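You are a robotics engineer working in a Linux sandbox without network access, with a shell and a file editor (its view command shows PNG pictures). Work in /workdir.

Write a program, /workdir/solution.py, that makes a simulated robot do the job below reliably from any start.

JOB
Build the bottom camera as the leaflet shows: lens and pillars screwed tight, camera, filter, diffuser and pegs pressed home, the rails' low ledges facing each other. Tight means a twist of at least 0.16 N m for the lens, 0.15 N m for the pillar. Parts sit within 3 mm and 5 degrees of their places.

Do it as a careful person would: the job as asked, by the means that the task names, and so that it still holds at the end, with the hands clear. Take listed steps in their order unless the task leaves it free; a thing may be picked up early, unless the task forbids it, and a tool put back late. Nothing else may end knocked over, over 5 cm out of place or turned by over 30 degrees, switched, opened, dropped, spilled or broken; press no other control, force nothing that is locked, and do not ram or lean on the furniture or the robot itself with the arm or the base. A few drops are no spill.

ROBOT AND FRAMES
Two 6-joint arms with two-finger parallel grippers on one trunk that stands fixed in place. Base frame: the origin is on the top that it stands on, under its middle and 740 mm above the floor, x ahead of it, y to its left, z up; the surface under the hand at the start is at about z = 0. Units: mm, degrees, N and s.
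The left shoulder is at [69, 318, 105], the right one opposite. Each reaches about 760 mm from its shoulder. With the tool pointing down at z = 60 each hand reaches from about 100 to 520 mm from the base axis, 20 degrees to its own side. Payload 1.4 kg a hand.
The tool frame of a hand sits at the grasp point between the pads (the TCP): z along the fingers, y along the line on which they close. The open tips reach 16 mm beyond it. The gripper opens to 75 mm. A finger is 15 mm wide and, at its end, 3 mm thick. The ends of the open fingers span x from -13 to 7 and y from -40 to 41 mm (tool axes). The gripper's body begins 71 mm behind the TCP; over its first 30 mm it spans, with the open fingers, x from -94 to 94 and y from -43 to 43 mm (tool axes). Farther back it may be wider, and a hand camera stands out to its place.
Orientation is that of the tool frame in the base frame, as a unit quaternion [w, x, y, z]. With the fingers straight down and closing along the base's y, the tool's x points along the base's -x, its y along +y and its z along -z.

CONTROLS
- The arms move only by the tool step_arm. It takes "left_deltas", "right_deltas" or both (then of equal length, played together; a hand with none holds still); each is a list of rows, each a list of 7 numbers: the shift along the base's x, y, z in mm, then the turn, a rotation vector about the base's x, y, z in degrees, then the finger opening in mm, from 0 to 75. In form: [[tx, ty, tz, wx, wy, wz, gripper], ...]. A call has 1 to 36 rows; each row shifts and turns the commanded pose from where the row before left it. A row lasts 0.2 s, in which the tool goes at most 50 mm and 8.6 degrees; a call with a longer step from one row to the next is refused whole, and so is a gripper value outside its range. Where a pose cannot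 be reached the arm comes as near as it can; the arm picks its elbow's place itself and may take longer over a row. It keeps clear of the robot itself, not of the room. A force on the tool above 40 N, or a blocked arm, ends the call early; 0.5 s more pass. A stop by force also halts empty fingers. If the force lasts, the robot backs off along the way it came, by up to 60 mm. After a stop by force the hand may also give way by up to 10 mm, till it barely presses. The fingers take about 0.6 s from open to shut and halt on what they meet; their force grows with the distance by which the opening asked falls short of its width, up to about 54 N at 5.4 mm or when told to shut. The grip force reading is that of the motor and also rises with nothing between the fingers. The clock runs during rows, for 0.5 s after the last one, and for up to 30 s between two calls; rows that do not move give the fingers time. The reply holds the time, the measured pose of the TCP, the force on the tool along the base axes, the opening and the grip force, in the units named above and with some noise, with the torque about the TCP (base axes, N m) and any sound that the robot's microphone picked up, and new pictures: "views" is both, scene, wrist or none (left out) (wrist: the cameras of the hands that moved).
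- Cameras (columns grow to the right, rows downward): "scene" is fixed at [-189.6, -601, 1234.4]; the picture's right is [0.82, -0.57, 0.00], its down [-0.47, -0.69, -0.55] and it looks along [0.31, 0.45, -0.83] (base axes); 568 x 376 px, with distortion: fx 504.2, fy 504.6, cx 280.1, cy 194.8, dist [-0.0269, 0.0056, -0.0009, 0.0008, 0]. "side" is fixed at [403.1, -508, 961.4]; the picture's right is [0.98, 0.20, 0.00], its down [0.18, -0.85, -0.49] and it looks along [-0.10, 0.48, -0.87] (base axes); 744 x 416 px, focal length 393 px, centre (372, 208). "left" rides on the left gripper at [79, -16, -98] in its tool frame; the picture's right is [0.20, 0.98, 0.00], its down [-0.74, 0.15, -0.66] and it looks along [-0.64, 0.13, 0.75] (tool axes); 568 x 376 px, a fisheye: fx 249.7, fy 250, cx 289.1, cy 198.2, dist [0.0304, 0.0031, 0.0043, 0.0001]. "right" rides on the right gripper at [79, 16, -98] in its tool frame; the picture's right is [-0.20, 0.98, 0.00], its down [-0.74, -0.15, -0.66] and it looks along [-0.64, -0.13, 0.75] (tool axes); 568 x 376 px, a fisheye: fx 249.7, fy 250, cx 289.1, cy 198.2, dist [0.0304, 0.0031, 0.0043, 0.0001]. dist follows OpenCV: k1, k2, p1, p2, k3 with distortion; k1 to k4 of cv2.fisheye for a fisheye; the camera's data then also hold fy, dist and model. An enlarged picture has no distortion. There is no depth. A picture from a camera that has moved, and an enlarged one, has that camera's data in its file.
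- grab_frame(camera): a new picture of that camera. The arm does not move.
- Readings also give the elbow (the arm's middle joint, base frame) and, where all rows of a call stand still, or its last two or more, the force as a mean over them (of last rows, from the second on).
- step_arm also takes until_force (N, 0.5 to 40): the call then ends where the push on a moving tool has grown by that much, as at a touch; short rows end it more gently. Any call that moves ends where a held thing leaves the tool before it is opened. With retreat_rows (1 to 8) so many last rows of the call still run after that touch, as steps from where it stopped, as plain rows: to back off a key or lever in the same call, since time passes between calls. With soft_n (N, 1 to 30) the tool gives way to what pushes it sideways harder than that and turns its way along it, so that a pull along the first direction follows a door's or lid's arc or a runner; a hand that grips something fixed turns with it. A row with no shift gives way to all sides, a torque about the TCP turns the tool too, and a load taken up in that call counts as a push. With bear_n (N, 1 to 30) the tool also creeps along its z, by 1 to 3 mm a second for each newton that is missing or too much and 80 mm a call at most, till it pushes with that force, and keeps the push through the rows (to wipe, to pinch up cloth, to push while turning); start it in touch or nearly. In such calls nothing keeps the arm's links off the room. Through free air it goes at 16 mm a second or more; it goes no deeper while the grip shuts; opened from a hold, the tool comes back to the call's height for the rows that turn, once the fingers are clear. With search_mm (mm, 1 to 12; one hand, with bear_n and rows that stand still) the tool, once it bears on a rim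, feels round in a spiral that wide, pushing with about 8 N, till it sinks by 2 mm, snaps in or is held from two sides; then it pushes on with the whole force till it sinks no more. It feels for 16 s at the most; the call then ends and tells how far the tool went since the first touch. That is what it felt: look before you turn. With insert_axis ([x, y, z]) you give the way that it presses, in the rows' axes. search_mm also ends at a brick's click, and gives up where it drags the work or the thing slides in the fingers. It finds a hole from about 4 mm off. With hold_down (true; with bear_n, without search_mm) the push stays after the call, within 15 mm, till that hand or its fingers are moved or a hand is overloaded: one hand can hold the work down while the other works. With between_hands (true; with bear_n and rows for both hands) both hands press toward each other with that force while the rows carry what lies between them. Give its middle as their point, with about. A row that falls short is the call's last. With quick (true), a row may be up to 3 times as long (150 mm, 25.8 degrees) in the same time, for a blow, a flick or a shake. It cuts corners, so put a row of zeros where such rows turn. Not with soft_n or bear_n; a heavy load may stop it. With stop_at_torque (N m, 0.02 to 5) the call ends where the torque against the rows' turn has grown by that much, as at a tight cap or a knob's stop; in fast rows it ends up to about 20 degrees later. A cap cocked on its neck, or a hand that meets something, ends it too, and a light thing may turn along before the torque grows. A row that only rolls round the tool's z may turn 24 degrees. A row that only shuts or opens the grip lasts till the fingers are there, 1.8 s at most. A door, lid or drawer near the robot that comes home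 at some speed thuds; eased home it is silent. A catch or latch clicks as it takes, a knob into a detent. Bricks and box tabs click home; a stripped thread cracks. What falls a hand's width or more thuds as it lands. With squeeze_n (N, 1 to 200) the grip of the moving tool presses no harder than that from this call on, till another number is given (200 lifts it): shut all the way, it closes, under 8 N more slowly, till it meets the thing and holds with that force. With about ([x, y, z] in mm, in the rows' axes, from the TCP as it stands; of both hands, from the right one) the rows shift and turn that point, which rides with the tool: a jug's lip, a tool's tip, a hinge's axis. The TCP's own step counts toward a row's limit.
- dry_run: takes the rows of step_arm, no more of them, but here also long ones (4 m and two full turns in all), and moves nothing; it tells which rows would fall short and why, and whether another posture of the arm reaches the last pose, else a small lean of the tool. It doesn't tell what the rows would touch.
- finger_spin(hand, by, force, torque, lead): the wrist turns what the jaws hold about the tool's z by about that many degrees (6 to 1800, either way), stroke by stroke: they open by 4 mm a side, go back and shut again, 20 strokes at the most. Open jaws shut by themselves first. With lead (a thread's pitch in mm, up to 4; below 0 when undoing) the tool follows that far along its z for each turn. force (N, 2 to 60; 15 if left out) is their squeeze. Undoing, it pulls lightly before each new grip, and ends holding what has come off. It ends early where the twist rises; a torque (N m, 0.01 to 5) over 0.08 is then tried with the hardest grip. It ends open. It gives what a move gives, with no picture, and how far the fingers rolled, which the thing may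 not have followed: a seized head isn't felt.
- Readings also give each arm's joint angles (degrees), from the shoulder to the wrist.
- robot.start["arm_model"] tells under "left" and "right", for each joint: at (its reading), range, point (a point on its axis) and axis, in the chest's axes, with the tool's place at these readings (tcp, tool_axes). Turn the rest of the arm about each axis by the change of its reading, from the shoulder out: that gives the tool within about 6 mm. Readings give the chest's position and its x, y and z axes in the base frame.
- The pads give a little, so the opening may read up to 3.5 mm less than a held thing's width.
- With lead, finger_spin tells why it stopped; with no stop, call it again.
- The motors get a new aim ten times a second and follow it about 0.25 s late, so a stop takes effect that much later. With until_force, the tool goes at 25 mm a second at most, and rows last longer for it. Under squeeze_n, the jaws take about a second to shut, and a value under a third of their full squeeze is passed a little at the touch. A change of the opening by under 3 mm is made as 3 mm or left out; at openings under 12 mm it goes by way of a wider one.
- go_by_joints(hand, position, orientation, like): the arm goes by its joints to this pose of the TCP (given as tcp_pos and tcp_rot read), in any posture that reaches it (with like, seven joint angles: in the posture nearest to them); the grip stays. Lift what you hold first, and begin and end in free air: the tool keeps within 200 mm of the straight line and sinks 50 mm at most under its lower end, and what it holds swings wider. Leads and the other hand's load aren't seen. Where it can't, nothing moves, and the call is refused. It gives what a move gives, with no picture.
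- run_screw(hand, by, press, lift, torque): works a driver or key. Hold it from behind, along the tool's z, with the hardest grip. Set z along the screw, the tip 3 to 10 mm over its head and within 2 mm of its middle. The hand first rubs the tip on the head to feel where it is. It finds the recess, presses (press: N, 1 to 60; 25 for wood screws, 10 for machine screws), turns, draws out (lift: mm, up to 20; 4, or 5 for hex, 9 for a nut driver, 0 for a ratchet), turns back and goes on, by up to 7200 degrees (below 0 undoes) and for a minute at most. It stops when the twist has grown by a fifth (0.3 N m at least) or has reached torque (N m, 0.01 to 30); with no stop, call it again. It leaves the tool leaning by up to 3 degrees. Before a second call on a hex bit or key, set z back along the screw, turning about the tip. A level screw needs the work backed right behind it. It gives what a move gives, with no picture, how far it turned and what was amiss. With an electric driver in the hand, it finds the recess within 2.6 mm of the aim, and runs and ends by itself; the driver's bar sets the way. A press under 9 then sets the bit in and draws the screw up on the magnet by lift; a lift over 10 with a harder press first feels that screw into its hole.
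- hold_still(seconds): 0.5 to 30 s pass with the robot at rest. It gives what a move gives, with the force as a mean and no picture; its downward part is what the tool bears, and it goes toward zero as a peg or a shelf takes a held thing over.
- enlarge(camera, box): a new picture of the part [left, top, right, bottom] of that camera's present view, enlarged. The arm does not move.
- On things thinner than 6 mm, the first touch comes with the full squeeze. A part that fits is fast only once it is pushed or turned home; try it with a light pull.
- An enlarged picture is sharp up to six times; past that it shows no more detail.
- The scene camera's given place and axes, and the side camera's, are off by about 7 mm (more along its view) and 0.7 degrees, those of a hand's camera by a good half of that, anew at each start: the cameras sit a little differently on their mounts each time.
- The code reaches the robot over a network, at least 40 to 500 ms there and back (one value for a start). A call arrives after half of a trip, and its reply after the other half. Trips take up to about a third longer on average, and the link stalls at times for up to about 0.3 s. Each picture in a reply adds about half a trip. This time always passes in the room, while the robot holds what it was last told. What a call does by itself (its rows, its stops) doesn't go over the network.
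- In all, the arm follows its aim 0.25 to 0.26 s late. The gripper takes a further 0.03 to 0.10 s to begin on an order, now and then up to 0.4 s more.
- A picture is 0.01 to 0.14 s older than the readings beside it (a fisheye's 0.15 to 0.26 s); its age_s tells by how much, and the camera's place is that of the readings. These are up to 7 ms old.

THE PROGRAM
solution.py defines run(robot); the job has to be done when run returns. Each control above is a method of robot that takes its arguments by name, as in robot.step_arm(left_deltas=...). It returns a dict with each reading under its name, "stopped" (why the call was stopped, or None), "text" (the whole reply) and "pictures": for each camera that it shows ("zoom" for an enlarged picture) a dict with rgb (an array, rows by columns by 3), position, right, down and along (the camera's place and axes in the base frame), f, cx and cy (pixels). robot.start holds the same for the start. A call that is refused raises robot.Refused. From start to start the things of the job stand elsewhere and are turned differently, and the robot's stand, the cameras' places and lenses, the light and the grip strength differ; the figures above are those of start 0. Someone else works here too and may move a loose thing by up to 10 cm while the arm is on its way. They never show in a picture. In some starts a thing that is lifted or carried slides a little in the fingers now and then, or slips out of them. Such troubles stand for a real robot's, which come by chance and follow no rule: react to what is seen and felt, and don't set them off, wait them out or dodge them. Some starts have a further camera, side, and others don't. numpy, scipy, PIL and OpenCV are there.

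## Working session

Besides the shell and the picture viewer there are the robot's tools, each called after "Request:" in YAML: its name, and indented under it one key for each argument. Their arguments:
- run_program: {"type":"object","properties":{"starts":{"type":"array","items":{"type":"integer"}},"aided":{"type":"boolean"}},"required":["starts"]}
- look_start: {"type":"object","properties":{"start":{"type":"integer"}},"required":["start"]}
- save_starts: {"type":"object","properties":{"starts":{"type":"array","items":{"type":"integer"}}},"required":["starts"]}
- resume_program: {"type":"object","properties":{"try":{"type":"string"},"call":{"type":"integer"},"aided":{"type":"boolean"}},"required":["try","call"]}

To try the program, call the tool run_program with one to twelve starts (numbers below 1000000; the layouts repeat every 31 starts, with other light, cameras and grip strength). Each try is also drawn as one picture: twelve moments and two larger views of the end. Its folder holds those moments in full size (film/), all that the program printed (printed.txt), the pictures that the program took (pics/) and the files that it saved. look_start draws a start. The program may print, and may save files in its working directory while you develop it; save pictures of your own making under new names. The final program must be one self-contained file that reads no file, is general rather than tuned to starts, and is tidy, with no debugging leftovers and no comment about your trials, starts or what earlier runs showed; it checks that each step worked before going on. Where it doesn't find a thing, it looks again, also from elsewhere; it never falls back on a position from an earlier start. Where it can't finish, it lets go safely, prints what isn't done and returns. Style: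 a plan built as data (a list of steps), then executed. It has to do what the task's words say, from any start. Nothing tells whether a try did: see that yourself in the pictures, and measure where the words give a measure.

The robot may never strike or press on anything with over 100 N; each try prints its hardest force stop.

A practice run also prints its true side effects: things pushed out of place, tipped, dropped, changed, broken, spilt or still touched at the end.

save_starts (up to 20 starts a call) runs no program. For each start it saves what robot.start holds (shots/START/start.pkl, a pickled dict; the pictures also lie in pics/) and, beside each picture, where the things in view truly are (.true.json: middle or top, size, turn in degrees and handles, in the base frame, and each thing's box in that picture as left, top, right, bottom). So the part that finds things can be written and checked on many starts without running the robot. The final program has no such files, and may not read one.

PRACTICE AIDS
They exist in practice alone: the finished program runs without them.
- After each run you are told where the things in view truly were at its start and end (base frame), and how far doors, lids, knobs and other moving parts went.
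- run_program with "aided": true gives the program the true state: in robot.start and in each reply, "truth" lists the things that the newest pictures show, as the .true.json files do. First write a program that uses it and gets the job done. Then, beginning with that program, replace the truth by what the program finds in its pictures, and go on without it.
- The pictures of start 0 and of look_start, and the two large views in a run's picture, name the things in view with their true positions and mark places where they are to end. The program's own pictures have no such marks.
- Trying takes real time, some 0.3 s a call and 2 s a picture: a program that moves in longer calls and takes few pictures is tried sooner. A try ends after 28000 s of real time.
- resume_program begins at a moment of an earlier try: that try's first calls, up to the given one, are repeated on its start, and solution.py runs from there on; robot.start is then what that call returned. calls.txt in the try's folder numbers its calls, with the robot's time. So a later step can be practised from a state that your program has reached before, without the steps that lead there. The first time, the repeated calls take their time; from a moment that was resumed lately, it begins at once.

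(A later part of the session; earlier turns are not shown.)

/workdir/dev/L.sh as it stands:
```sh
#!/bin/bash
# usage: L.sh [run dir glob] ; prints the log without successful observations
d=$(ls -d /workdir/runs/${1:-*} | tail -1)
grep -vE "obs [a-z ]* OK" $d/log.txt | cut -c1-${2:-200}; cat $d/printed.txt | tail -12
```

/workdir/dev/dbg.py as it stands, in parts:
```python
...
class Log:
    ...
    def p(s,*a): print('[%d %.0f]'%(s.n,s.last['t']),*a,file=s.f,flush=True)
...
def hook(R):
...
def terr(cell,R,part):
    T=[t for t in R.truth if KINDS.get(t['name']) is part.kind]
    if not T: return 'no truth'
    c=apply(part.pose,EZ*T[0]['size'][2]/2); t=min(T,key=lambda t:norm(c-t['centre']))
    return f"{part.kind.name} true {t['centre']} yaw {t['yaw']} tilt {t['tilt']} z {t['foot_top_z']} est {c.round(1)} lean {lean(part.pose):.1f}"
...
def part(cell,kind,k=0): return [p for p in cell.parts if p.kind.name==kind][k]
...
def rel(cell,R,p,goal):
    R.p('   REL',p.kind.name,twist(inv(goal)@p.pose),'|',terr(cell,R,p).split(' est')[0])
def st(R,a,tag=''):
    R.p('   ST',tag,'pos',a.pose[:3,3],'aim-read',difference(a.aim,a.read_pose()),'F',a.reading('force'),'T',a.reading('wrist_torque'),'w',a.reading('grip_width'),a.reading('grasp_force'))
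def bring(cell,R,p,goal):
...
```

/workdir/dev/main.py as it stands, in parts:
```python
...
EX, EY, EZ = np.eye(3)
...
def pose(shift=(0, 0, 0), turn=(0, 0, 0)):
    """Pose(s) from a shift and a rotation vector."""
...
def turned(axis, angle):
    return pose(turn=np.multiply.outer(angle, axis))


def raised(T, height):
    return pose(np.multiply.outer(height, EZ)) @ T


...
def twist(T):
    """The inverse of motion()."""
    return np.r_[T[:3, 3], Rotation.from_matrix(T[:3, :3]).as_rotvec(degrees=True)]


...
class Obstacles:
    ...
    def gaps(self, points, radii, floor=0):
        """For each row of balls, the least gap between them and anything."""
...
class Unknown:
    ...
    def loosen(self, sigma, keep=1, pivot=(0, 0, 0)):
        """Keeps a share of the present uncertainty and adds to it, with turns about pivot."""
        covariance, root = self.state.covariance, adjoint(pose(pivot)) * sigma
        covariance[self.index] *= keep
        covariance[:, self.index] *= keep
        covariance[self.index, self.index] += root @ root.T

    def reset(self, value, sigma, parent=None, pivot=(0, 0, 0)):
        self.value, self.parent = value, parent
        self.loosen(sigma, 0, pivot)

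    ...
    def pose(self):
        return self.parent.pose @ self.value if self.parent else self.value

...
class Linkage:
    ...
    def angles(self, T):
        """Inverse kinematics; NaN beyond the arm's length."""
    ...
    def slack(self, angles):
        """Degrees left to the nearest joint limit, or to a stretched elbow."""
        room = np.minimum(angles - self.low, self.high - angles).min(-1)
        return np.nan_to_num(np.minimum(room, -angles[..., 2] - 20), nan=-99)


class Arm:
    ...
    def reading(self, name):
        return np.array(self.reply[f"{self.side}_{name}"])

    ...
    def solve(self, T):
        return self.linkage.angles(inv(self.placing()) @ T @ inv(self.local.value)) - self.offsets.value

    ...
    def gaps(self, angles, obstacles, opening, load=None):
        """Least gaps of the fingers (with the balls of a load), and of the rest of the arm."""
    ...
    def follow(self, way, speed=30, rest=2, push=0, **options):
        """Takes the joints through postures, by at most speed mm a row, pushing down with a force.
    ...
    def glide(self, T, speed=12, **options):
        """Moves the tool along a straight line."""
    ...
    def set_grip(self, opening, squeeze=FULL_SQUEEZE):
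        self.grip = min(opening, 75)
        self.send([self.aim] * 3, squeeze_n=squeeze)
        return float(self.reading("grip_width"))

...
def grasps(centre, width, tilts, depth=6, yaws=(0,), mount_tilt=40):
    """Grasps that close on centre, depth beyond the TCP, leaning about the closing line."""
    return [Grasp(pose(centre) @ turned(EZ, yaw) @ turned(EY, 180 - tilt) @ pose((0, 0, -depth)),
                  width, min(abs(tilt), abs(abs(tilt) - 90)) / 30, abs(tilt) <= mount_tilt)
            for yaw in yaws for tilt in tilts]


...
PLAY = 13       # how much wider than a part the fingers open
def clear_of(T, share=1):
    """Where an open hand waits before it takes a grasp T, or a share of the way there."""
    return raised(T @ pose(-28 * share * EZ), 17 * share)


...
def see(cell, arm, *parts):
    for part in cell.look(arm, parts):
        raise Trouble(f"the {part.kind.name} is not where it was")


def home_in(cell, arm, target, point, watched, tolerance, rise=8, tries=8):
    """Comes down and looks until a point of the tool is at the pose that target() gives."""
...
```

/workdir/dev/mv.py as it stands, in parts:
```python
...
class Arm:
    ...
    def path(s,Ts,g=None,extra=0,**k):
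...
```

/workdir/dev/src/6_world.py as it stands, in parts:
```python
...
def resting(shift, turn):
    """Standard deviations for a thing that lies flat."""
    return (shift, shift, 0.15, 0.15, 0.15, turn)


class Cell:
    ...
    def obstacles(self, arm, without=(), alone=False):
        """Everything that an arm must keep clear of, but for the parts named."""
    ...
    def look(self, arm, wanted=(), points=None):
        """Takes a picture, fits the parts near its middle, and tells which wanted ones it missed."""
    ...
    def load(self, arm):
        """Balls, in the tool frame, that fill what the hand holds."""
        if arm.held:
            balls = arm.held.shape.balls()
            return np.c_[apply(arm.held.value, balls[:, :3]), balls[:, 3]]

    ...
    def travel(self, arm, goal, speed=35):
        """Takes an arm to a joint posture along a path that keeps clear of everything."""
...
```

View /workdir/pics/m.png

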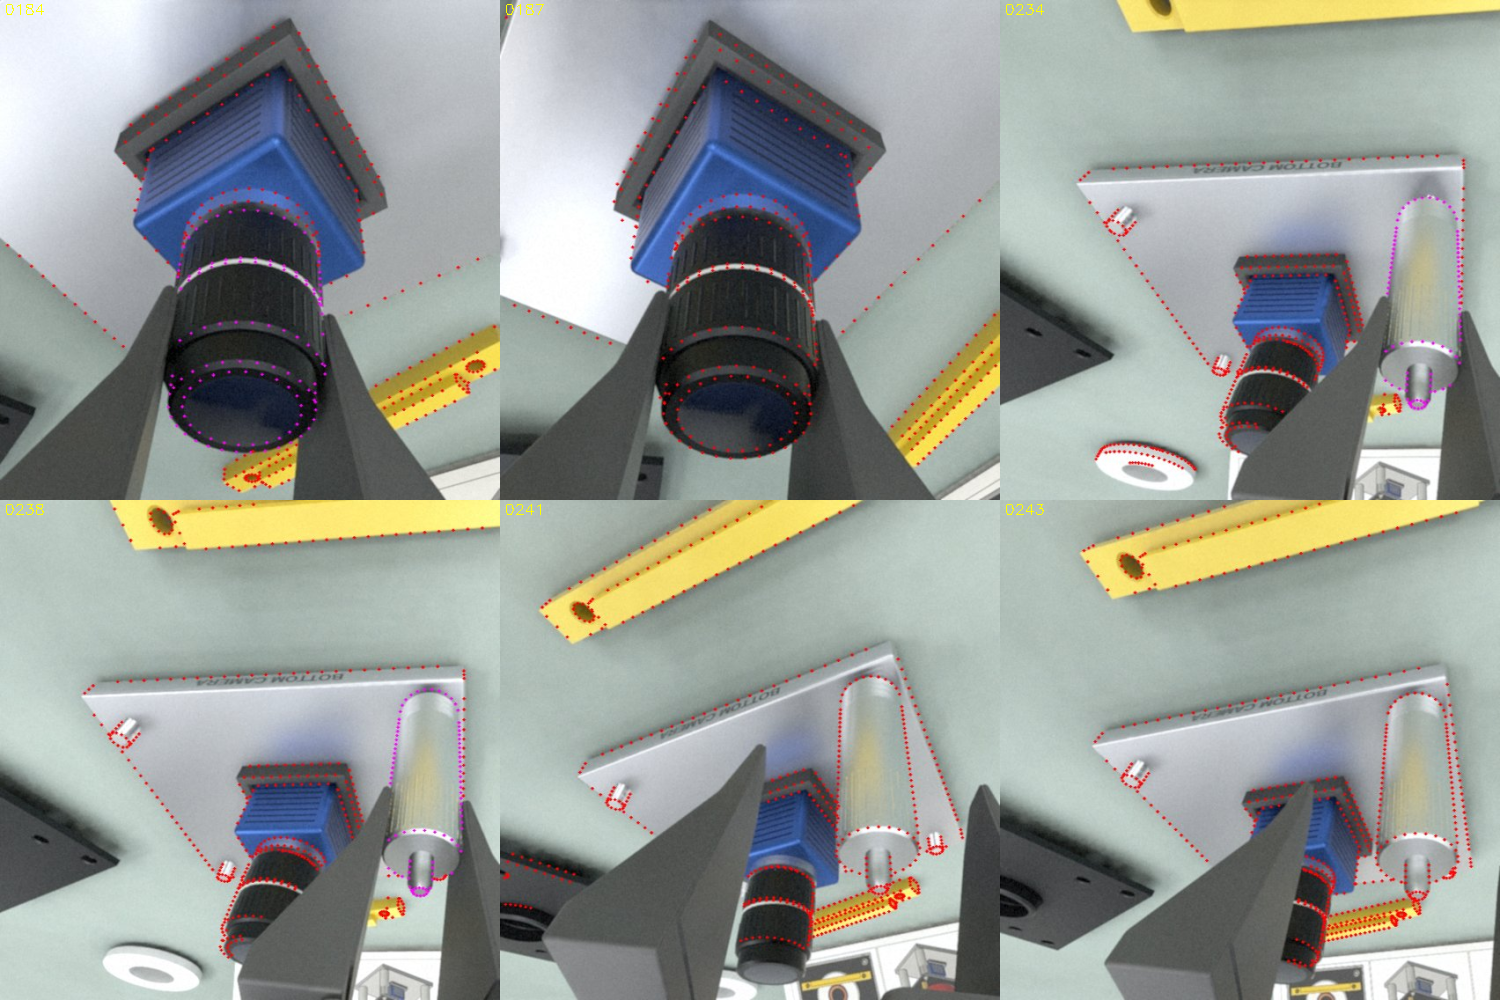

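```bash
cd /workdir; grep -h "camera true" runs/01[3-9]*/log.txt runs/02*/log.txt | cut -c1-170 | tail -12; grep -H "heard" runs/0*/log.txt | cut -c1-150; grep -h "REL lens" runs/01[5-9]*/log.txt runs/020*/log.txt | cut -c1-170; python - <<'E'
import json,glob
f=sorted(glob.glob('/workdir/shots/0/*.true.json')+glob.glob('/workdir/shots/0/pics/*.true.json'))
d=json.load(open(f[0])); print(f[0]); print(d if not isinstance(d,(list,dict)) else str(d)[:900])
E
```

```text
[103 159]    REL camera [-0.25  0.87 -3.06  0.09  0.3   0.26] | camera true [321.0, 129.0, 37.0] yaw 1.0 tilt 0 z [14.0, 59.0]
[105 163]    REL camera [ 0.04 -0.4   0.8  -0.62 -0.1   0.39] | camera true [321.0, 129.0, 37.0] yaw 1.0 tilt 0 z [14.0, 59.0]
[112 177]    REL camera [-0.17 -0.64  0.05 -1.03  0.68  0.5 ] | camera true [321.0, 129.0, 37.0] yaw 1.0 tilt 0 z [14.0, 59.0]
[116 183]    REL camera [-2.93  2.36 47.32 -0.41  0.71  0.65] | camera true [321.0, 129.0, 37.0] yaw 1.0 tilt 0 z [14.0, 59.0]
[197 341] camera true [321.0, 129.0, 37.0] yaw 1.0 tilt 0 z [14.0, 59.0] est [320.7 128.5  36.6] lean 0.3 base true [321.0, 129.0, 13.0] yaw -90.0 tilt 0 z [0.0, 26.0] es
[199 344] camera true [321.0, 129.0, 37.0] yaw 1.0 tilt 0 z [14.0, 59.0] est [320.7 128.5  36.6] lean 0.3 base true [321.0, 129.0, 13.0] yaw -90.0 tilt 0 z [0.0, 26.0] es
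[201 347] camera true [321.0, 129.0, 37.0] yaw 1.0 tilt 0 z [14.0, 59.0] est [320.7 128.5  36.6] lean 0.3 base true [321.0, 129.0, 13.0] yaw -90.0 tilt 0 z [0.0, 26.0] es
[203 350] camera true [321.0, 129.0, 37.0] yaw 1.0 tilt 0 z [14.0, 59.0] est [320.7 128.5  36.6] lean 0.3 base true [321.0, 129.0, 13.0] yaw -90.0 tilt 0 z [0.0, 26.0] es
[205 352] camera true [321.0, 129.0, 37.0] yaw 1.0 tilt 0 z [14.0, 59.0] est [320.7 128.5  36.6] lean 0.3 base true [321.0, 129.0, 13.0] yaw -90.0 tilt 0 z [0.0, 26.0] es
[207 355] camera true [321.0, 129.0, 37.0] yaw 1.0 tilt 0 z [14.0, 59.0] est [320.7 128.5  36.6] lean 0.3 base true [321.0, 129.0, 13.0] yaw -90.0 tilt 0 z [0.0, 26.0] es
[209 358] camera true [321.0, 129.0, 37.0] yaw 1.0 tilt 0 z [14.0, 59.0] est [320.7 128.5  36.7] lean 0.3 base true [321.0, 129.0, 13.0] yaw -90.0 tilt 0 z [0.0, 26.0] es
[211 361] camera true [321.0, 129.0, 37.0] yaw 1.0 tilt 0 z [14.0, 59.0] est [320.7 128.5  36.7] lean 0.3 base true [321.0, 129.0, 13.0] yaw -90.0 tilt 0 z [0.0, 26.0] es
runs/014_start0/log.txt:[96 152]    TEXT step_arm heard: snap
runs/019_start0/log.txt:[191 334]    TEXT step_arm heard: pop
runs/022_start0/log.txt:[186 312]    TEXT finger_spin heard: pop | fingers rolled: 23.0 | strokes: 1 | stopped: it has come off its thread and is stil
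[184 323]    REL lens [-0.12  4.25 22.65  0.83 -0.23 -0.03] | lens true [322.0, 133.0, 102.0] yaw -72.0 tilt 1 z [77.0, 126.0]
[190 331]    REL lens [ 0.19  0.64  7.79 -0.16 -0.06 -0.06] | lens true [321.0, 130.0, 87.0] yaw -72.0 tilt 1 z [63.0, 112.0]
[192 334]    REL lens [ 0.24 -0.13  3.24 -0.06 -0.22  0.16] | lens true [321.0, 129.0, 82.0] yaw -72.0 tilt 0 z [58.0, 107.0]
[194 336]    REL lens [ 0.36 -0.03  3.09 -0.01 -0.29  0.05] | lens true [321.0, 129.0, 82.0] yaw -72.0 tilt 0 z [58.0, 106.0]
[197 341]    REL lens [ -0.3   -3.88 -12.15   0.48   1.5   59.8 ] | lens true [223.0, 572.0, 17.0] yaw 33.0 tilt 90 z [-2.0, 36.0]
[199 344]    REL lens [ -0.29  -3.88 -12.15   0.46   1.51  59.82] | lens true [223.0, 572.0, 17.0] yaw 33.0 tilt 90 z [-2.0, 36.0]
[201 347]    REL lens [ -0.29  -3.88 -12.14   0.45   1.51  59.84] | lens true [223.0, 572.0, 17.0] yaw 33.0 tilt 90 z [-2.0, 36.0]
[203 350]    REL lens [ -0.29  -3.89 -12.13   0.45   1.51  59.84] | lens true [223.0, 572.0, 17.0] yaw 33.0 tilt 90 z [-2.0, 36.0]
[205 352]    REL lens [ -0.29  -3.89 -12.13   0.43   1.52  59.87] | lens true [223.0, 572.0, 17.0] yaw 33.0 tilt 90 z [-2.0, 36.0]
[207 355]    REL lens [ -0.3   -3.89 -12.12   0.42   1.51  59.87] | lens true [223.0, 572.0, 17.0] yaw 33.0 tilt 90 z [-2.0, 36.0]
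[209 358]    REL lens [ -0.3   -3.89 -12.11   0.42   1.52  59.87] | lens true [223.0, 572.0, 17.0] yaw 33.0 tilt 90 z [-2.0, 36.0]
[211 361]    REL lens [ -0.3   -3.89 -12.1    0.42   1.52  59.87] | lens true [223.0, 572.0, 17.0] yaw 33.0 tilt 90 z [-2.0, 36.0]
/workdir/shots/0/pics/000_left.true.json
{'time_s': 0.0, 'things': [{'name': 'camera base', 'centre': [321.0, 129.0, 13.0], 'size': [176.0, 140.0, 26.0], 'yaw': -90.0, 'tilt': 0, 'foot_top_z': [0.0, 26.0], 'box': [-9, 146, 28, 214]}, {'name': 'carrier plate', 'centre': [341.0, -121.0, 22.0], 'size': [168.0, 132.0, 16.0], 'yaw': -67.0, 'tilt': 0, 'foot_top_z': [14.0, 30.0]}, {'name': 'ring light', 'centre': [210.0, -368.0, 14.0], 'size': [92.0, 92.0, 28.0], 'yaw': 118.0, 'tilt': 0, 'foot_top_z': [0.0, 28.0]}, {'name': 'board rail', 'centre': [193.0, 178.0, 8.0], 'size': [156.0, 14.0, 16.0], 'yaw': -90.0, 'tilt': 0, 'foot_top_z': [0.0, 16.0]}, {'name': 'board rail', 'centre': [459.0, 91.0, 8.0], 'size': [156.0, 14.0, 16.0], 'yaw': -78.0, 'tilt': 0, 'foot_top_z': [0.0, 16.0], 'box': [-9, 218, 26, 235]}, {'name': 'camera', 'centre': [274.0, 295.0, 23.0], 'size': [44.0, 44.0, 45.0], 'yaw': 29.0, 'tilt': 0, 'foot_top_z': [0.0, 45.0],
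```

```bash
cd /workdir; grep -E "REL|ST|TEXT" runs/014_start0/log.txt | cut -c1-230 | tail -22; echo; grep -E "REL|ST|TEXT" runs/019_start0/log.txt | cut -c1-230 | tail -8; sed -n '/^18[9] /p;/^19[0-9] /p' runs/019_start0/texts.txt | cut -c1-330; tail -12 runs/019_start0/solution.py
```

```text
[89 143]    REL camera [ 0.17 -0.37  1.87 -0.44 -0.38  0.42] | camera true [321.0, 129.0, 38.0] yaw 1.0 tilt 0 z [15.0, 61.0]
[91 146]    REL camera [ 0.42 -0.4   1.39 -0.44 -0.47  0.4 ] | camera true [321.0, 129.0, 38.0] yaw 1.0 tilt 0 z [15.0, 60.0]
[93 148]    REL camera [ 0.48 -0.35  1.22 -0.42 -0.47  0.42] | camera true [321.0, 129.0, 38.0] yaw 1.0 tilt 0 z [15.0, 60.0]
[95 150]    REL camera [ 0.44 -0.5   1.17 -0.46 -0.46  0.37] | camera true [321.0, 129.0, 38.0] yaw 1.0 tilt 0 z [15.0, 60.0]
[96 152]    TEXT step_arm heard: snap
[97 152]    REL camera [ 0.5  -0.39 -0.02 -0.43 -0.33  0.43] | camera true [321.0, 129.0, 37.0] yaw 1.0 tilt 0 z [14.0, 59.0]
[99 155]    REL camera [ 0.37 -0.51  0.03 -0.45 -0.28  0.46] | camera true [321.0, 129.0, 37.0] yaw 1.0 tilt 0 z [14.0, 59.0]
[101 157]    REL camera [ 0.47  0.66 -1.79 -0.17  0.03  0.41] | camera true [321.0, 129.0, 37.0] yaw 1.0 tilt 0 z [14.0, 59.0]
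[103 159]    REL camera [-0.25  0.87 -3.06  0.09  0.3   0.26] | camera true [321.0, 129.0, 37.0] yaw 1.0 tilt 0 z [14.0, 59.0]
[105 163]    REL camera [ 0.04 -0.4   0.8  -0.62 -0.1   0.39] | camera true [321.0, 129.0, 37.0] yaw 1.0 tilt 0 z [14.0, 59.0]
[112 177]    REL camera [-0.17 -0.64  0.05 -1.03  0.68  0.5 ] | camera true [321.0, 129.0, 37.0] yaw 1.0 tilt 0 z [14.0, 59.0]
[116 183]    REL camera [-2.93  2.36 47.32 -0.41  0.71  0.65] | camera true [321.0, 129.0, 37.0] yaw 1.0 tilt 0 z [14.0, 59.0]

[132 214]    ST picked pos [225.32 565.38  48.33] aim-read [ 2.67  3.61 10.66  1.02 -1.49 -0.23] F [ 0.6 -1.  -3.8] T [ 0.07 -0.03  0.05] w 32.9 53.4
[159 269]    ST picked pos [ 200.49 -170.55   45.19] aim-read [ 1.63  2.26  7.81  1.04 -0.53  0.08] F [ 0.8 -0.5 -3. ] T [-0.02 -0.05  0.  ] w 32.7 54.4
[184 323]    REL lens [-0.12  4.25 22.65  0.83 -0.23 -0.03] | lens true [322.0, 133.0, 102.0] yaw -72.0 tilt 1 z [77.0, 126.0]
[190 331]    REL lens [ 0.19  0.64  7.79 -0.16 -0.06 -0.06] | lens true [321.0, 130.0, 87.0] yaw -72.0 tilt 1 z [63.0, 112.0]
[191 334]    TEXT step_arm heard: pop
[192 334]    REL lens [ 0.24 -0.13  3.24 -0.06 -0.22  0.16] | lens true [321.0, 129.0, 82.0] yaw -72.0 tilt 0 z [58.0, 107.0]
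[194 336]    REL lens [ 0.36 -0.03  3.09 -0.01 -0.29  0.05] | lens true [321.0, 129.0, 82.0] yaw -72.0 tilt 0 z [58.0, 106.0]
189 step_arm {'left_deltas': (7, [-0.5, 0.6, 0.5, 0.1, -0.0, 0.0])} [] ('l', [31.5, 12.9, 0.0, 96.6, 65.6, 90.9, 2.9], [4.8, -2.4, 0.6], [-0.01, 0.08, -0.06], 32.9)
190 enlarge {'camera': 'left'} []
191 step_arm {'left_deltas': (8, [-1.8, 1.0, -17.2, 1.4, 2.0, 0.1])} ['heard: pop'] ('l', [31.7, 12.9, 0.0, 97.6, 64.5, 91.1, 3.3], [1.8, 0.0, 5.6], [0.08, 0.14, -0.05], 32.9)
192 enlarge {'camera': 'left'} []
193 step_arm {'left_deltas': (5, [-1.9, 2.3, -5.4, 0.8, 1.0, -1.2])} [] ('l', [31.7, 12.9, 0.0, 97.6, 64.5, 91.2, 3.2], [1.1, -0.2, 7.5], [0.08, 0.14, 0.06], 32.9)
194 enlarge {'camera': 'left'} []
    for a,n,T in legs[:-1]:
        pick(cell,a,lens,n); st(R,a,'picked'); R.p(terr(cell,R,lens), twist(lens.value@lens.kind.grasps[n].tool))
        set_down(cell,a,n,T); R.p(terr(cell,R,lens))
    a,n,_=legs[-1]
    pick(cell,a,lens,n); R.p(terr(cell,R,lens), twist(lens.value@lens.kind.grasps[n].tool))
    turn=easiest_turn(cell,a,lens,n,goal()); G=lambda h: raised(goal()@turn,h)@inv(lens.value)
    cell.travel(a,a.solve(G(25))); see(cell,a,lens,cam); rel(cell,R,lens,goal()@turn)
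    home_in(cell,a,lambda:G(8),lens.value[:3,3],[lens,cam],.7); rel(cell,R,lens,goal()@turn)
    save(cell,R,'c4')
    a.glide(G(2),3,push=2); cell.look(a,[lens,cam]); rel(cell,R,lens,goal()@turn)
    a.glide(G(2),3,push=5); cell.look(a,[lens,cam]); rel(cell,R,lens,goal()@turn)
    save(cell,R,'c5')
```

```bash
cd /workdir; cat dev/geo.py; grep -E "^\[23[0-9]" runs/022_start0/log.txt | grep obs | cut -c1-150; python - <<'E'
import cv2
im=cv2.imread('runs/022_start0/ov/0234.jpg'); print(im.shape)
cv2.imwrite('pics/m.png',cv2.resize(im[140:470,60:568],None,fx=2.6,fy=2.6,interpolation=cv2.INTER_CUBIC))
E
```

```text
import sys; sys.path.insert(0,'/workdir/dev')
from dbg import *
import json,glob
def pic(f):
    j=json.load(open(f[:-4]+'.json')); j['rgb']=cv2.imread(f)[:,:,::-1].copy(); return j
def gather(run,ck,kind,minq=.5):
    cell,_=pickle.load(open(f'/workdir/runs/{run}/{ck}.pkl','rb')); out=[]
    for f in sorted(glob.glob(f'/workdir/runs/{run}/pics/*zoom.png')):
        v=View(pic(f))
        for a in cell.arms:
            M=v.read_pose@inv(a.read_camera); q=a.linkage.angles(M)
            if np.isnan(q).any() or a.linkage.slack(q)<0: continue
            a.angles=q; a.reply={a.side+'_grip_width':75}
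            for p in cell.parts:
                T=inv(a.camera_place.pose)@p.pose
                if p.kind.name!=kind or not v.shows(apply(T,p.shape.bounds()[0]),-100) or norm(T[:3,3])>330: continue
                ft=v.fit(p.shape,T,np.diag([2,2,2,.7,.7,.7])**2,cell.covered(a,p))
                if ft and ft.quality>minq: out.append((v,ft.pose,inv(a.camera_place.value),f))
    return out
def score(shape,D):
    S=[]
    for v,T,F,f in D:
        hid=lambda X:Fingers(75).hides(inv(F)[:3,3],apply(inv(F),X))
        ft=v.fit(shape,T,np.diag([.3,.3,.3,.1,.1,.1])**2*1.0,hid) if 0 else fit2(v,shape,T,hid)
        P,A=shape.edges(inv(ft)[:3,3],v.focal[0]); X=apply(ft,P); m=v.shows(X)&~hid(X); uv,n=v.project_edges(ft,P[m],A[m]); o,s=v.edges_across(uv,n,5)
        px=v.focal[0]/norm(ft[:3,3]); S.append((np.minimum(s/6,1)*np.exp(-(o/(0.5+.15*px))**2/2)).max(1))
    return np.concatenate(S).mean()
def fit2(v,shape,T,hid):
    se=View.search; View.search=lambda *a:([],1)
    f=v.fit(shape,T,np.diag([1,1,1,.5,.5,.5])**2,hid); View.search=se
    return f.pose if f else T
def scan(make,par,steps,D,rounds=2):
    for r in range(rounds):
        for k,st in steps.items():
            vs=par[k]+st*np.arange(-2,3)/(1+r); sc=[score(make(**{**par,k:x}),D) for x in vs]; par[k]=float(vs[np.argmax(sc)])
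            if r==rounds-1: print(k,round(par[k],2),(np.array(sc)*1000).round())
    return par
if __name__=='__main__':
    def base(h=14,sr=4,st=26,ch=1.2,sx=72,sy=54,inner=22.65,outer=28.25,top=23.2,ro=1):
        shape = Shape()
        shape.box((-88, -70, 0), (88, 70, h), rounding=ro, crease=False)
        for a, b in CORNERS:
            shape.cylinder(sr, h, st-ch, (sx * a, sy * b), ends=())
            shape.cylinder(sr, st-ch, st, (sx * a, sy * b), top_radius=sr-ch*.7, ends=(1,))
        for side in turned(EZ, [0, 90, 180, 270]):
            out, across = side[:3, 0], side[:3, 1]
            ends = apply(side, np.array([(inner, -outer, h), (outer, outer, top)]))
            shape.solid(ends.min(0), ends.max(0))
            for reach, normal in ((outer, out), (inner, -out)):
                for z, widths in ((h, (99, 99)), (top, (9, 5.6))):
                    middle = out * reach + z * EZ
                    shape.line(middle - across * reach, middle + across * reach, normal, EZ, widths=widths)
        return shape
    D=gather('011_start0','c1','base'); print(len(D))
    par=dict(h=14,sr=4,st=26,ch=1.2,sx=72,sy=54,inner=22.65,outer=28.25,top=23.2,ro=1)
    print(scan(base,par,dict(st=1,top=.6,inner=.2,outer=.2,h=1,sr=.3,ch=.3,sx=.4,sy=.4,ro=.3),D,3))
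[230 388]      obs pillar OK  q0.57 n90 s0 [ 0.02 -0.8   0.03 -0.35 -0.04  0.02] 0.22s
[230 388]      obs plate BAD q0.50 n65 s1 [-0.    0.48 -0.62 -0.05  0.26  0.08] 0.43s
[232 394]      obs pillar OK  q0.65 n88 s0 [-0.05  0.05 -0.01  0.02  0.08 -0.  ] 0.03s
[232 394]      obs base OK  q0.66 n181 s8 [ 2.38  1.69 -1.49  0.24 -0.22  0.26] 0.43s
[232 394]      obs rail BAD q0.59 n32 s2 [-0.11  0.09 -0.62 -0.19  0.12  0.17] 0.02s
[232 394]      obs lens BAD q0.29 n113 s1 [0.01 0.26 0.37 0.06 0.1  0.01] 0.02s
[232 394]      obs camera OK  q0.73 n56 s6 [ 0.54 -0.06 -0.17  0.08  0.57 -0.11] 0.02s
[232 394]      obs diffuser BAD q0.55 n104 s5 [-1.46 -0.98 -1.31 -0.24 -0.26 -0.16] 0.02s
[234 397]      obs pillar OK  q0.66 n88 s0 [-0.15 -0.03 -0.05 -0.07  0.08 -0.  ] 0.03s
[234 397]      obs base OK  q0.62 n175 s2 [ 0.02 -0.65 -0.53 -0.17 -0.11 -0.22] 0.02s
[234 397]      obs rail OK  q0.70 n23 s1 [ 0.15 -0.23 -0.47 -0.18  0.05  0.08] 0.03s
[234 397]      obs lens BAD q0.38 n96 s7 [ 0.03  0.8   0.73  0.02  0.53 -0.02] 0.02s
[234 397]      obs camera OK  q0.71 n51 s4 [ 0.16 -0.04  0.22  0.01  0.42 -0.11] 0.02s
[234 397]      obs diffuser OK  q0.86 n56 s4 [-1.9  -0.72 -1.1   0.12 -0.07 -0.13] 0.02s
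[236 400]      obs pillar OK  q0.52 n88 s0 [-0.12  0.09 -0.09  0.07  0.1  -0.  ] 0.02s
[236 400]      obs base OK  q0.61 n174 s3 [ 0.29  0.49 -0.52 -0.15 -0.14 -0.05] 0.03s
[236 400]      obs rail OK  q0.87 n48 s2 [-0.48  0.06  0.06 -0.05 -0.06  0.1 ] 0.02s
[236 400]      obs rail OK  q0.67 n27 s0 [ 0.02 -0.01 -0.12 -0.11 -0.    0.03] 0.02s
[236 400]      obs lens BAD q0.27 n79 s2 [-0.13  0.46  0.46  0.01  0.39 -0.01] 0.02s
[236 400]      obs camera OK  q0.77 n44 s3 [ 0.24  0.05  0.11  0.2   0.29 -0.08] 0.02s
[238 402]      obs pillar OK  q0.52 n87 s0 [-0.08  0.05 -0.09  0.03  0.1  -0.  ] 0.02s
[238 402]      obs base OK  q0.64 n174 s2 [ 0.29 -0.35 -0.4  -0.17 -0.21 -0.29] 0.04s
[238 402]      obs rail OK  q0.87 n48 s1 [ 0.05  0.2  -0.28  0.08 -0.06 -0.09] 0.03s
[238 402]      obs rail OK  q0.61 n28 s0 [ 0.33 -0.28 -0.15  0.05 -0.   -0.03] 0.02s
[238 402]      obs lens BAD q0.52 n78 s9 [ 0.44  0.63  0.36 -0.48  0.31 -0.02] 0.02s
[238 402]      obs camera OK  q0.67 n46 s2 [ 0.12 -0.06  0.12  0.16  0.24 -0.04] 0.02s
(568, 568, 3)
```

View /workdir/pics/m.png

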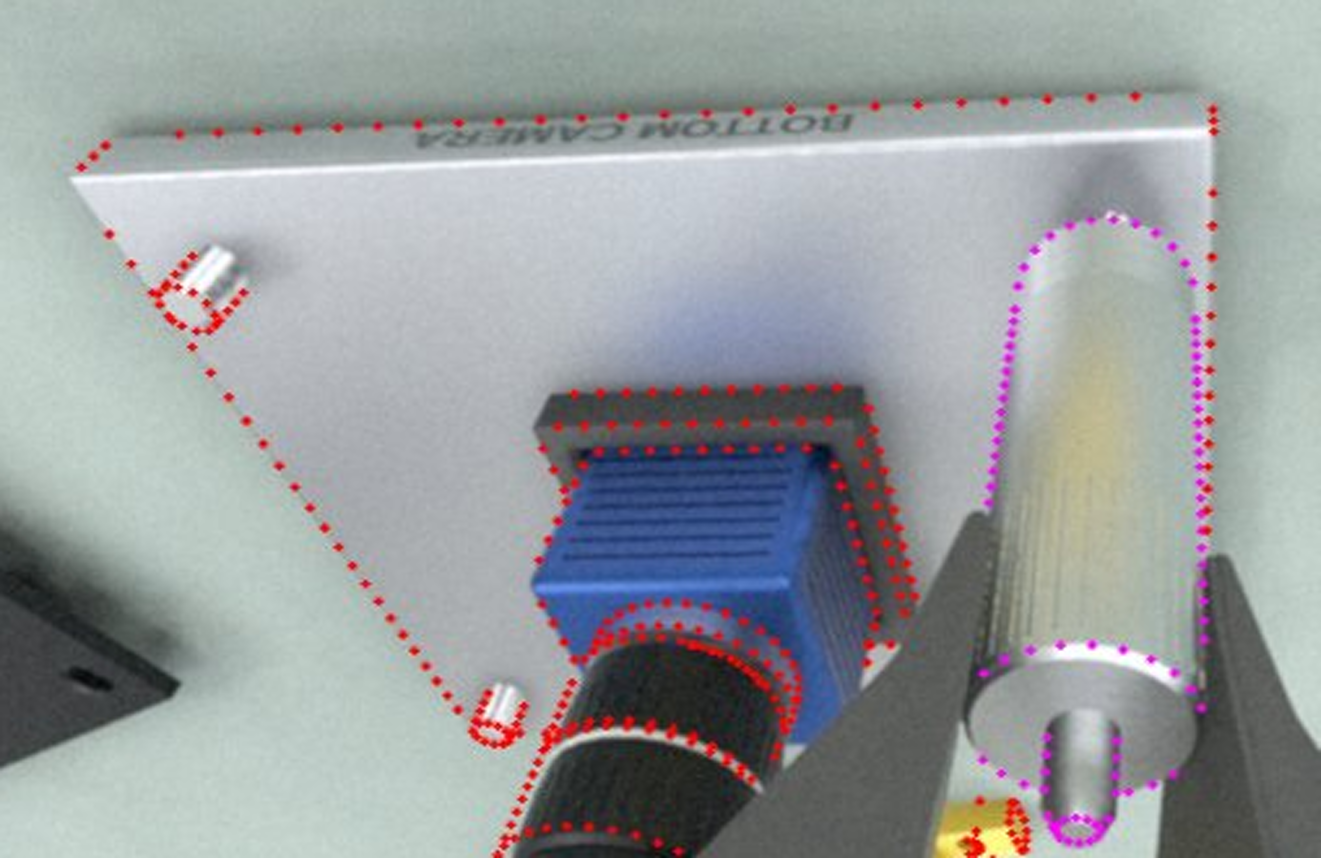

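```bash
cd /workdir; cat > solution.py <<'E'
import sys; sys.path.insert(0,'/workdir/dev')
from dbg import *
def arc(cell,arm,part,T,grasp):
    turns=turned(EZ,-np.arange(0,720,7.5)); angles=arm.solve(T@turns@grasp.tool)
    good=arm.linkage.slack(angles)>6
    good[good]=np.minimum(*arm.gaps(angles[good],cell.obstacles(arm,[part]),grasp.width+PLAY))>4
    runs=[list(r) for k,r in itertools.groupby(range(len(good)),good.__getitem__) if k]
    return turns[max(runs,key=len)]
def run(robot):
    R=Log(robot); hook(R); cell=load(R,'014_start0/c3.pkl')
    for a in cell.arms: a.lead=np.zeros(6); a.heard=[]
    base,cam,lens=part(cell,'base'),part(cell,'camera'),part(cell,'lens')
    cam.reset(pose((0,0,14)),[.3]*6,base)
    def tr(p): return terr(cell,R,p).split(' est')[0]
    def screw(a,n,p,on,place,push,count):
        g=p.kind.grasps[n]
        z=(inv(on.pose@place)@p.pose)[2,3]
        p.reset(place@pose((0,0,z)),[.2,.2,1,.2,.2,.01],on); a.held=None
        turns=arc(cell,a,p,p.pose,g); R.p('arc',len(turns)*7.5)
        k=np.argmin([norm(twist(inv(p.pose@t@g.tool)@a.pose)[3:]) for t in turns])
        for i,(sq,m) in enumerate([(10,99)]*count+[(15,5),(20,5),(30,5),(40,5),(200,5),(200,5)]):
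            a.set_grip(0,sq); st(R,a,'gripped')
            try: a.follow(a.solve(p.pose@turns[k:k+m]@g.tool),40,rest=3,push=push)
            except Trouble as e: R.p(e)
            lag=a.linkage.angles(a.aim)-a.angles
            p.loosen([0,0,.7,0,0,0]); base.loosen(resting(.5,.5)*np.array([1,1,0,0,0,1])); cell.look(a,[p,on])
            R.p('STROKE',i,sq,'lag',lag,'F',a.reading('force'),'T',a.reading('wrist_torque'),'z',p.pose[2,3].round(1),'off',twist(inv(p.pose@turns[k:k+m][-1]@g.tool)@a.pose))
            R.p('     ',tr(p),tr(base),tr(cam))
            a.set_grip(g.width+PLAY); k=0 if i+1<count else len(turns)-5
            a.follow(a.solve(raised(p.pose,3)@turns[k:][::-1]@g.tool),40,rest=0)
            home_in(cell,a,lambda:p.pose@turns[k]@g.tool,8*EZ,[p,on],1,rise=5,tries=3)
        a.glide(clear_of(a.pose))
    pil=part(cell,'pillar',1)
    try:
        goal=lambda: base.pose@pose((-72,-54,14))
        a,n,turn,G=bring(cell,R,pil,goal)
        cell.travel(a,a.solve(G(30))); see(cell,a,pil,base)
        home_in(cell,a,lambda:G(15),pil.value[:3,3],[pil,base],.7); rel(cell,R,pil,goal()@turn)
        a.glide(G(5),3,push=3); cell.look(a,[pil,base]); rel(cell,R,pil,goal()@turn)
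        screw(a,n,pil,base,pose((-72,-54,14)),1,8)
    except Trouble as e: R.p('TROUBLE',e); a.set_grip(50); a.held=None; a.glide(clear_of(a.pose))
    goal=lambda: cam.pose@pose((0,0,41))
    a,n,turn,G=bring(cell,R,lens,goal)
    cell.travel(a,a.solve(G(25))); see(cell,a,lens,cam)
    home_in(cell,a,lambda:G(8),lens.value[:3,3],[lens,cam],.7); rel(cell,R,lens,goal()@turn)
    a.glide(G(3),3,push=4); cell.look(a,[lens,cam]); rel(cell,R,lens,goal()@turn)
    screw(a,n,lens,cam,pose((0,0,41)),4,7)
E
```

```text
(no output)
```

Request:
resume_program:
  try: "014_start0"
  call: 116
  aided: true

```text
start 0: the program crashed; ended at 556 s after 178 calls; force stops 0; side effects: none; picture: runs/023_start0/film.png
truly, at the start (base frame, mm): camera base middle [321.0, 129.0, 13.0], turned -90.0 degrees; carrier plate middle [341.0, -121.0, 22.0], turned -67.0 degrees; ring light middle [210.0, -368.0, 14.0], turned 118.0 degrees; board rail middle [193.0, 178.0, 8.0], turned -90.0 degrees; board rail middle [459.0, 91.0, 8.0], turned -78.0 degrees; camera middle [274.0, 295.0, 23.0], turned 29.0 degrees; lens middle [226.0, 567.0, 17.0], turned 123.0 degrees; lens filter middle [264.0, 483.0, 6.0], turned 12.0 degrees; pillar middle [265.0, 375.0, 13.0], turned 160.0 degrees; pillar middle [360.0, 367.0, 13.0], turned 99.0 degrees; pillar middle [73.0, 484.0, 13.0], turned -133.0 degrees; pillar middle [442.0, 599.0, 13.0], turned 156.0 degrees; diffuser ring middle [559.0, -111.0, 8.0], turned -87.0 degrees; brass peg middle [447.0, 499.0, 40.0], turned -82.0 degrees; brass peg middle [454.0, 450.0, 40.0], turned -82.0 degrees; brass peg middle [461.0, 400.0, 40.0], turned -82.0 degrees
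truly, at the end (base frame, mm): camera base middle [321.0, 129.0, 13.0], turned -90.0 degrees; carrier plate middle [341.0, -121.0, 22.0], turned -67.0 degrees; ring light middle [210.0, -368.0, 14.0], turned 118.0 degrees; board rail middle [193.0, 178.0, 8.0], turned -90.0 degrees; board rail middle [459.0, 91.0, 8.0], turned -78.0 degrees; camera middle [321.0, 129.0, 37.0], turned 1.0 degrees; lens middle [228.0, 569.0, 17.0], turned 33.0 degrees; lens filter middle [264.0, 483.0, 6.0], turned 12.0 degrees; pillar middle [265.0, 375.0, 13.0], turned 160.0 degrees; pillar middle [267.0, 202.0, 61.0], turned 150.0 degrees; pillar middle [73.0, 484.0, 13.0], turned -133.0 degrees; pillar middle [442.0, 599.0, 13.0], turned 156.0 degrees; diffuser ring middle [559.0, -111.0, 8.0], turned -87.0 degrees; brass peg middle [447.0, 499.0, 40.0], turned -82.0 degrees; brass peg middle [454.0, 450.0, 40.0], turned -82.0 degrees; brass peg middle [461.0, 400.0, 40.0], turned -82.0 degrees
Traceback (most recent call last):
  File "solution.py", line 43, in run
    a,n,turn,G=bring(cell,R,lens,goal)
               ~~~~~^^^^^^^^^^^^^^^^^^
  File "/workdir/dev/dbg.py", line 71, in bring
    pick(cell,a,p,n); R.p(terr(cell,R,p), twist(p.value@p.kind.grasps[n].tool))
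    ~~~~^^^^^^^^^^^^
  File "/workdir/dev/main.py", line 1172, in pick
    grip(cell, arm, part, number, squeeze)
    ~~~~^^^^^^^^^^^^^^^^^^^^^^^^^^^^^^^^^^
  File "/workdir/dev/main.py", line 1165, in grip
    home_in(cell, arm, lambda: raised(part.pose @ grasp.tool, 0.5), 8 * EZ, [part], 1.5, rise=6, tries=4)
    ~~~~~~~^^^^^^^^^^^^^^^^^^^^^^^^^^^^^^^^^^^^^^^^^^^^^^^^^^^^^^^^^^^^^^^^^^^^^^^^^^^^^^^^^^^^^^^^^^^^^^
  File "/workdir/dev/main.py", line 1148, in home_in
    see(cell, arm, *watched)
    ~~~^^^^^^^^^^^^^^^^^^^^^
  File "/workdir/dev/main.py", line 1141, in see
    raise Trouble(f"the {part.kind.name} is not where it was")
main.Trouble: the lens is not where it was
```

```bash
cd /workdir; dev/L.sh 023* 250 | grep -vE "obs |miss|ST gripped" | sed 's/ true//g; s/\.0//g'
```

```text
[116 183] ROUTE [('left', 13, array([136., -54.,   0.,   0.,   0., -17.])), ('left', 1, array([267., 201.,  14.,   0.,  -0., -90.]))] 8.9 1.6
[132 209] pillar [358, 366, 38] yaw -29 tilt 90 z [25, 51] est [358.  365.6  37.9] lean 89.4 [-0.26  01  0.66 -0.21 -0.27  0.4 ]
[141 231] pillar [136, -51, 47] yaw 104 tilt 0 z [0, 93] est [135.4 -52.1  46.5] lean 0
[153 253] pillar [137, -49, 69] yaw 104 tilt 1 z [23, 116] est [135.9 -48.9  69.7] lean 0.3 [-0.51  08 -0.38  0.24 -0.69 -04]
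[157 263]    REL pillar [ 0.39  0.25 15.11 -0.12 -0.12 -0.12] | pillar [269, 200, 74] yaw 150 tilt 0 z [28, 121]
[159 266]    REL pillar [-2.65  0.88  6.69  0.1   0.24 -0.17] | pillar [267, 202, 66] yaw 150 tilt 0 z [19, 112]
[159 266] arc 225
[162 272] STROKE 0 10 lag [-0.46  0.93 -0.94 -0.56 -0.73  0.12] F [3.9 0.1 1.2] T [-08 -01  04] z 19.6 off [ 0.95  0.41 -0.28  0.58  1.2   05]
[162 272]       pillar [267, 202, 65] yaw 45 tilt 0 z [19, 112] base [321, 129, 13] yaw -90 tilt 0 z [0, 26] camera [321, 129, 37] yaw 1 tilt 0 z [14, 59]
[171 297] STROKE 1 10 lag [0.19 0.25 0.13 0.   0.32 0.65] F [-0.7 -1.   0.8] T [ 0.   -02  07] z 19.1 off [ 0.35  0.39  0.16  0.81 -0.33 -0.3 ]
[171 297]       pillar [267, 202, 65] yaw -171 tilt 0 z [18, 111] base [321, 129, 13] yaw -90 tilt 0 z [0, 26] camera [321, 129, 37] yaw 1 tilt 0 z [14, 59]
[178 318] STROKE 2 10 lag [ 0.18 -0.21 -1.19 -0.22  0.62  0.43] F [-0.2 -2.7  5.2] T [01 06 05] z 18.1 off [ 0.25  0.32 -0.87  0.42 -0.6  -0.15]
[178 318]       pillar [267, 202, 64] yaw -29 tilt 0 z [17, 110] base [321, 129, 13] yaw -90 tilt 0 z [0, 26] camera [321, 129, 37] yaw 1 tilt 0 z [14, 59]
[185 340] STROKE 3 10 lag [-0.38  0.65 -0.6  -0.64  0.89  0.37] F [ 2.1 -0.8 -0.2] T [-02  07  07] z 17.8 off [-1.64  0.31 -0.15 -0.31 -0.33 -0.38]
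[185 340]       pillar [267, 202, 63] yaw 114 tilt 0 z [17, 110] base [321, 129, 13] yaw -90 tilt 0 z [0, 26] camera [321, 129, 37] yaw 1 tilt 0 z [14, 59]
[194 365] STROKE 4 10 lag [ 0.23  0.23 -04 -0.    0.46  0.78] F [-0.9  0.   0.3] T [-08 -03  06] z 16.8 off [ 0.43  0.3  -0.75  0.67 -0.44 -0.77]
[194 365]       pillar [267, 202, 62] yaw -101 tilt 0 z [16, 109] base [321, 129, 13] yaw -90 tilt 0 z [0, 26] camera [321, 129, 37] yaw 1 tilt 0 z [14, 59]
[205 391] STROKE 5 10 lag [ 07  0.96 -0.61 -0.92  0.51  0.25] F [ 3.4 -2.4 -0.3] T [0.   07 0.1 ] z 16 off [ 12  07 -0.75 -0.25 -0.   -0.23]
[205 391]       pillar [267, 202, 62] yaw 41 tilt 0 z [15, 108] base [321, 129, 13] yaw -90 tilt 0 z [0, 26] camera [321, 129, 37] yaw 1 tilt 0 z [14, 59]
[212 412] STROKE 6 10 lag [ 0.28  0.38  0.18 -07  0.74  0.47] F [-0.3 -0.9 -0.9] T [-06  05  0.11] z 15.4 off [-0.61  0.31 -0.25  0.62 -0.54 -0.34]
[212 412]       pillar [267, 202, 61] yaw -176 tilt 0 z [14, 107] base [321, 129, 13] yaw -90 tilt 0 z [0, 26] camera [321, 129, 37] yaw 1 tilt 0 z [14, 59]
[219 434] STROKE 7 10 lag [ 0.17  0.24  0.55 -0.54  0.47  1.3 ] F [-1.4  0.1  0.3] T [-01  0.    0.16] z 15 off [ 1.68  0.29  0.16  0.48 -0.16 -1.25]
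[219 434]       pillar [267, 202, 61] yaw 159 tilt 0 z [14, 107] base [321, 129, 13] yaw -90 tilt 0 z [0, 26] camera [321, 129, 37] yaw 1 tilt 0 z [14, 59]
[230 451] STROKE 8 15 lag [ 0.12 -0.1   0.5  -0.48  0.58  1.37] F [-1.9  0.1  0.4] T [-02 -02  0.17] z 14.8 off [ 0.97  0.22 -0.55  0.21  06 -1.13]
[230 451]       pillar [267, 202, 61] yaw 159 tilt 0 z [14, 107] base [321, 129, 13] yaw -90 tilt 0 z [0, 26] camera [321, 129, 37] yaw 1 tilt 0 z [14, 59]
[241 468] STROKE 9 20 lag [-0.3   1.37  0.62 -0.64  0.4   2.22] F [ 1.9  0.3 -2.3] T [02 05 0.31] z 14.8 off [ 0.85  0.31 -0.76  02  0.17 -1.85]
[241 468]       pillar [267, 202, 61] yaw 152 tilt 0 z [14, 107] base [321, 129, 13] yaw -90 tilt 0 z [0, 26] camera [321, 129, 37] yaw 1 tilt 0 z [14, 59]
[248 479] STROKE 10 30 lag [-0.32  03  0.65 -0.71  0.67  2.54] F [-1.9  0.9  0.2] T [-05 -01  0.4 ] z 14.9 off [ 0.52  0.32  0.24 -04 -0.14 -2.43]
[248 479]       pillar [267, 202, 61] yaw 150 tilt 0 z [14, 107] base [321, 129, 13] yaw -90 tilt 0 z [0, 26] camera [321, 129, 37] yaw 1 tilt 0 z [14, 59]
[257 493] STROKE 11 40 lag [ 0.12 -0.22  0.34 -0.3   0.76  2.76] F [-3.  -1.  -0.8] T [ 0.   -06  0.46] z 14.7 off [ 0.64  0.19 -1.59 -08 -0.28 -2.66]
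[257 493]       pillar [267, 202, 61] yaw 150 tilt 0 z [14, 107] base [321, 129, 13] yaw -90 tilt 0 z [0, 26] camera [321, 129, 37] yaw 1 tilt 0 z [14, 59]
[268 508] STROKE 12 200 lag [-0.4   1.34  0.7  -0.9   0.82  3.72] F [ 0.1  0.8 -2.6] T [ 01 -01  0.59] z 14.9 off [-05  0.35  0.45 -0.21 -0.19 -3.47]
[268 508]       pillar [267, 202, 61] yaw 150 tilt 0 z [14, 107] base [321, 129, 13] yaw -90 tilt 0 z [0, 26] camera [321, 129, 37] yaw 1 tilt 0 z [14, 59]
[275 519] STROKE 13 200 lag [-0.43 -0.17  0.6  -0.76  0.95  3.49] F [-1.8  1.1 -0.2] T [-02 -03  0.56] z 15.1 off [-0.14  0.33  0.16 -0.19 -0.3  -3.27]
[275 519]       pillar [267, 202, 61] yaw 150 tilt 0 z [14, 107] base [321, 129, 13] yaw -90 tilt 0 z [0, 26] camera [321, 129, 37] yaw 1 tilt 0 z [14, 59]
[284 533] ROUTE [('left', 17, array([ 205.,   39.,   17.,  102.,   41., -102.])), ('right', 8, array([129., -87.,   0.,   0.,   0., 173.])), ('left', 1, array([321., 129.,  56.,  -0.,   0., -90.]))] 16.7 3.3
  File "/workdir/dev/main.py", line 1172, in pick
    grip(cell, arm, part, number, squeeze)
    ~~~~^^^^^^^^^^^^^^^^^^^^^^^^^^^^^^^^^^
  File "/workdir/dev/main.py", line 1165, in grip
    home_in(cell, arm, lambda: raised(part.pose @ grasp.tool, 0.5), 8 * EZ, [part], 1.5, rise=6, tries=4)
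    ~~~~~~~^^^^^^^^^^^^^^^^^^^^^^^^^^^^^^^^^^^^^^^^^^^^^^^^^^^^^^^^^^^^^^^^^^^^^^^^^^^^^^^^^^^^^^^^^^^^^^
  File "/workdir/dev/main.py", line 1148, in home_in
    see(cell, arm, *watched)
    ~~~^^^^^^^^^^^^^^^^^^^^^
  File "/workdir/dev/main.py", line 1141, in see
    raise Trouble(f"the {part.kind.name} is not where it was")
main.Trouble: the lens is not where it was
```

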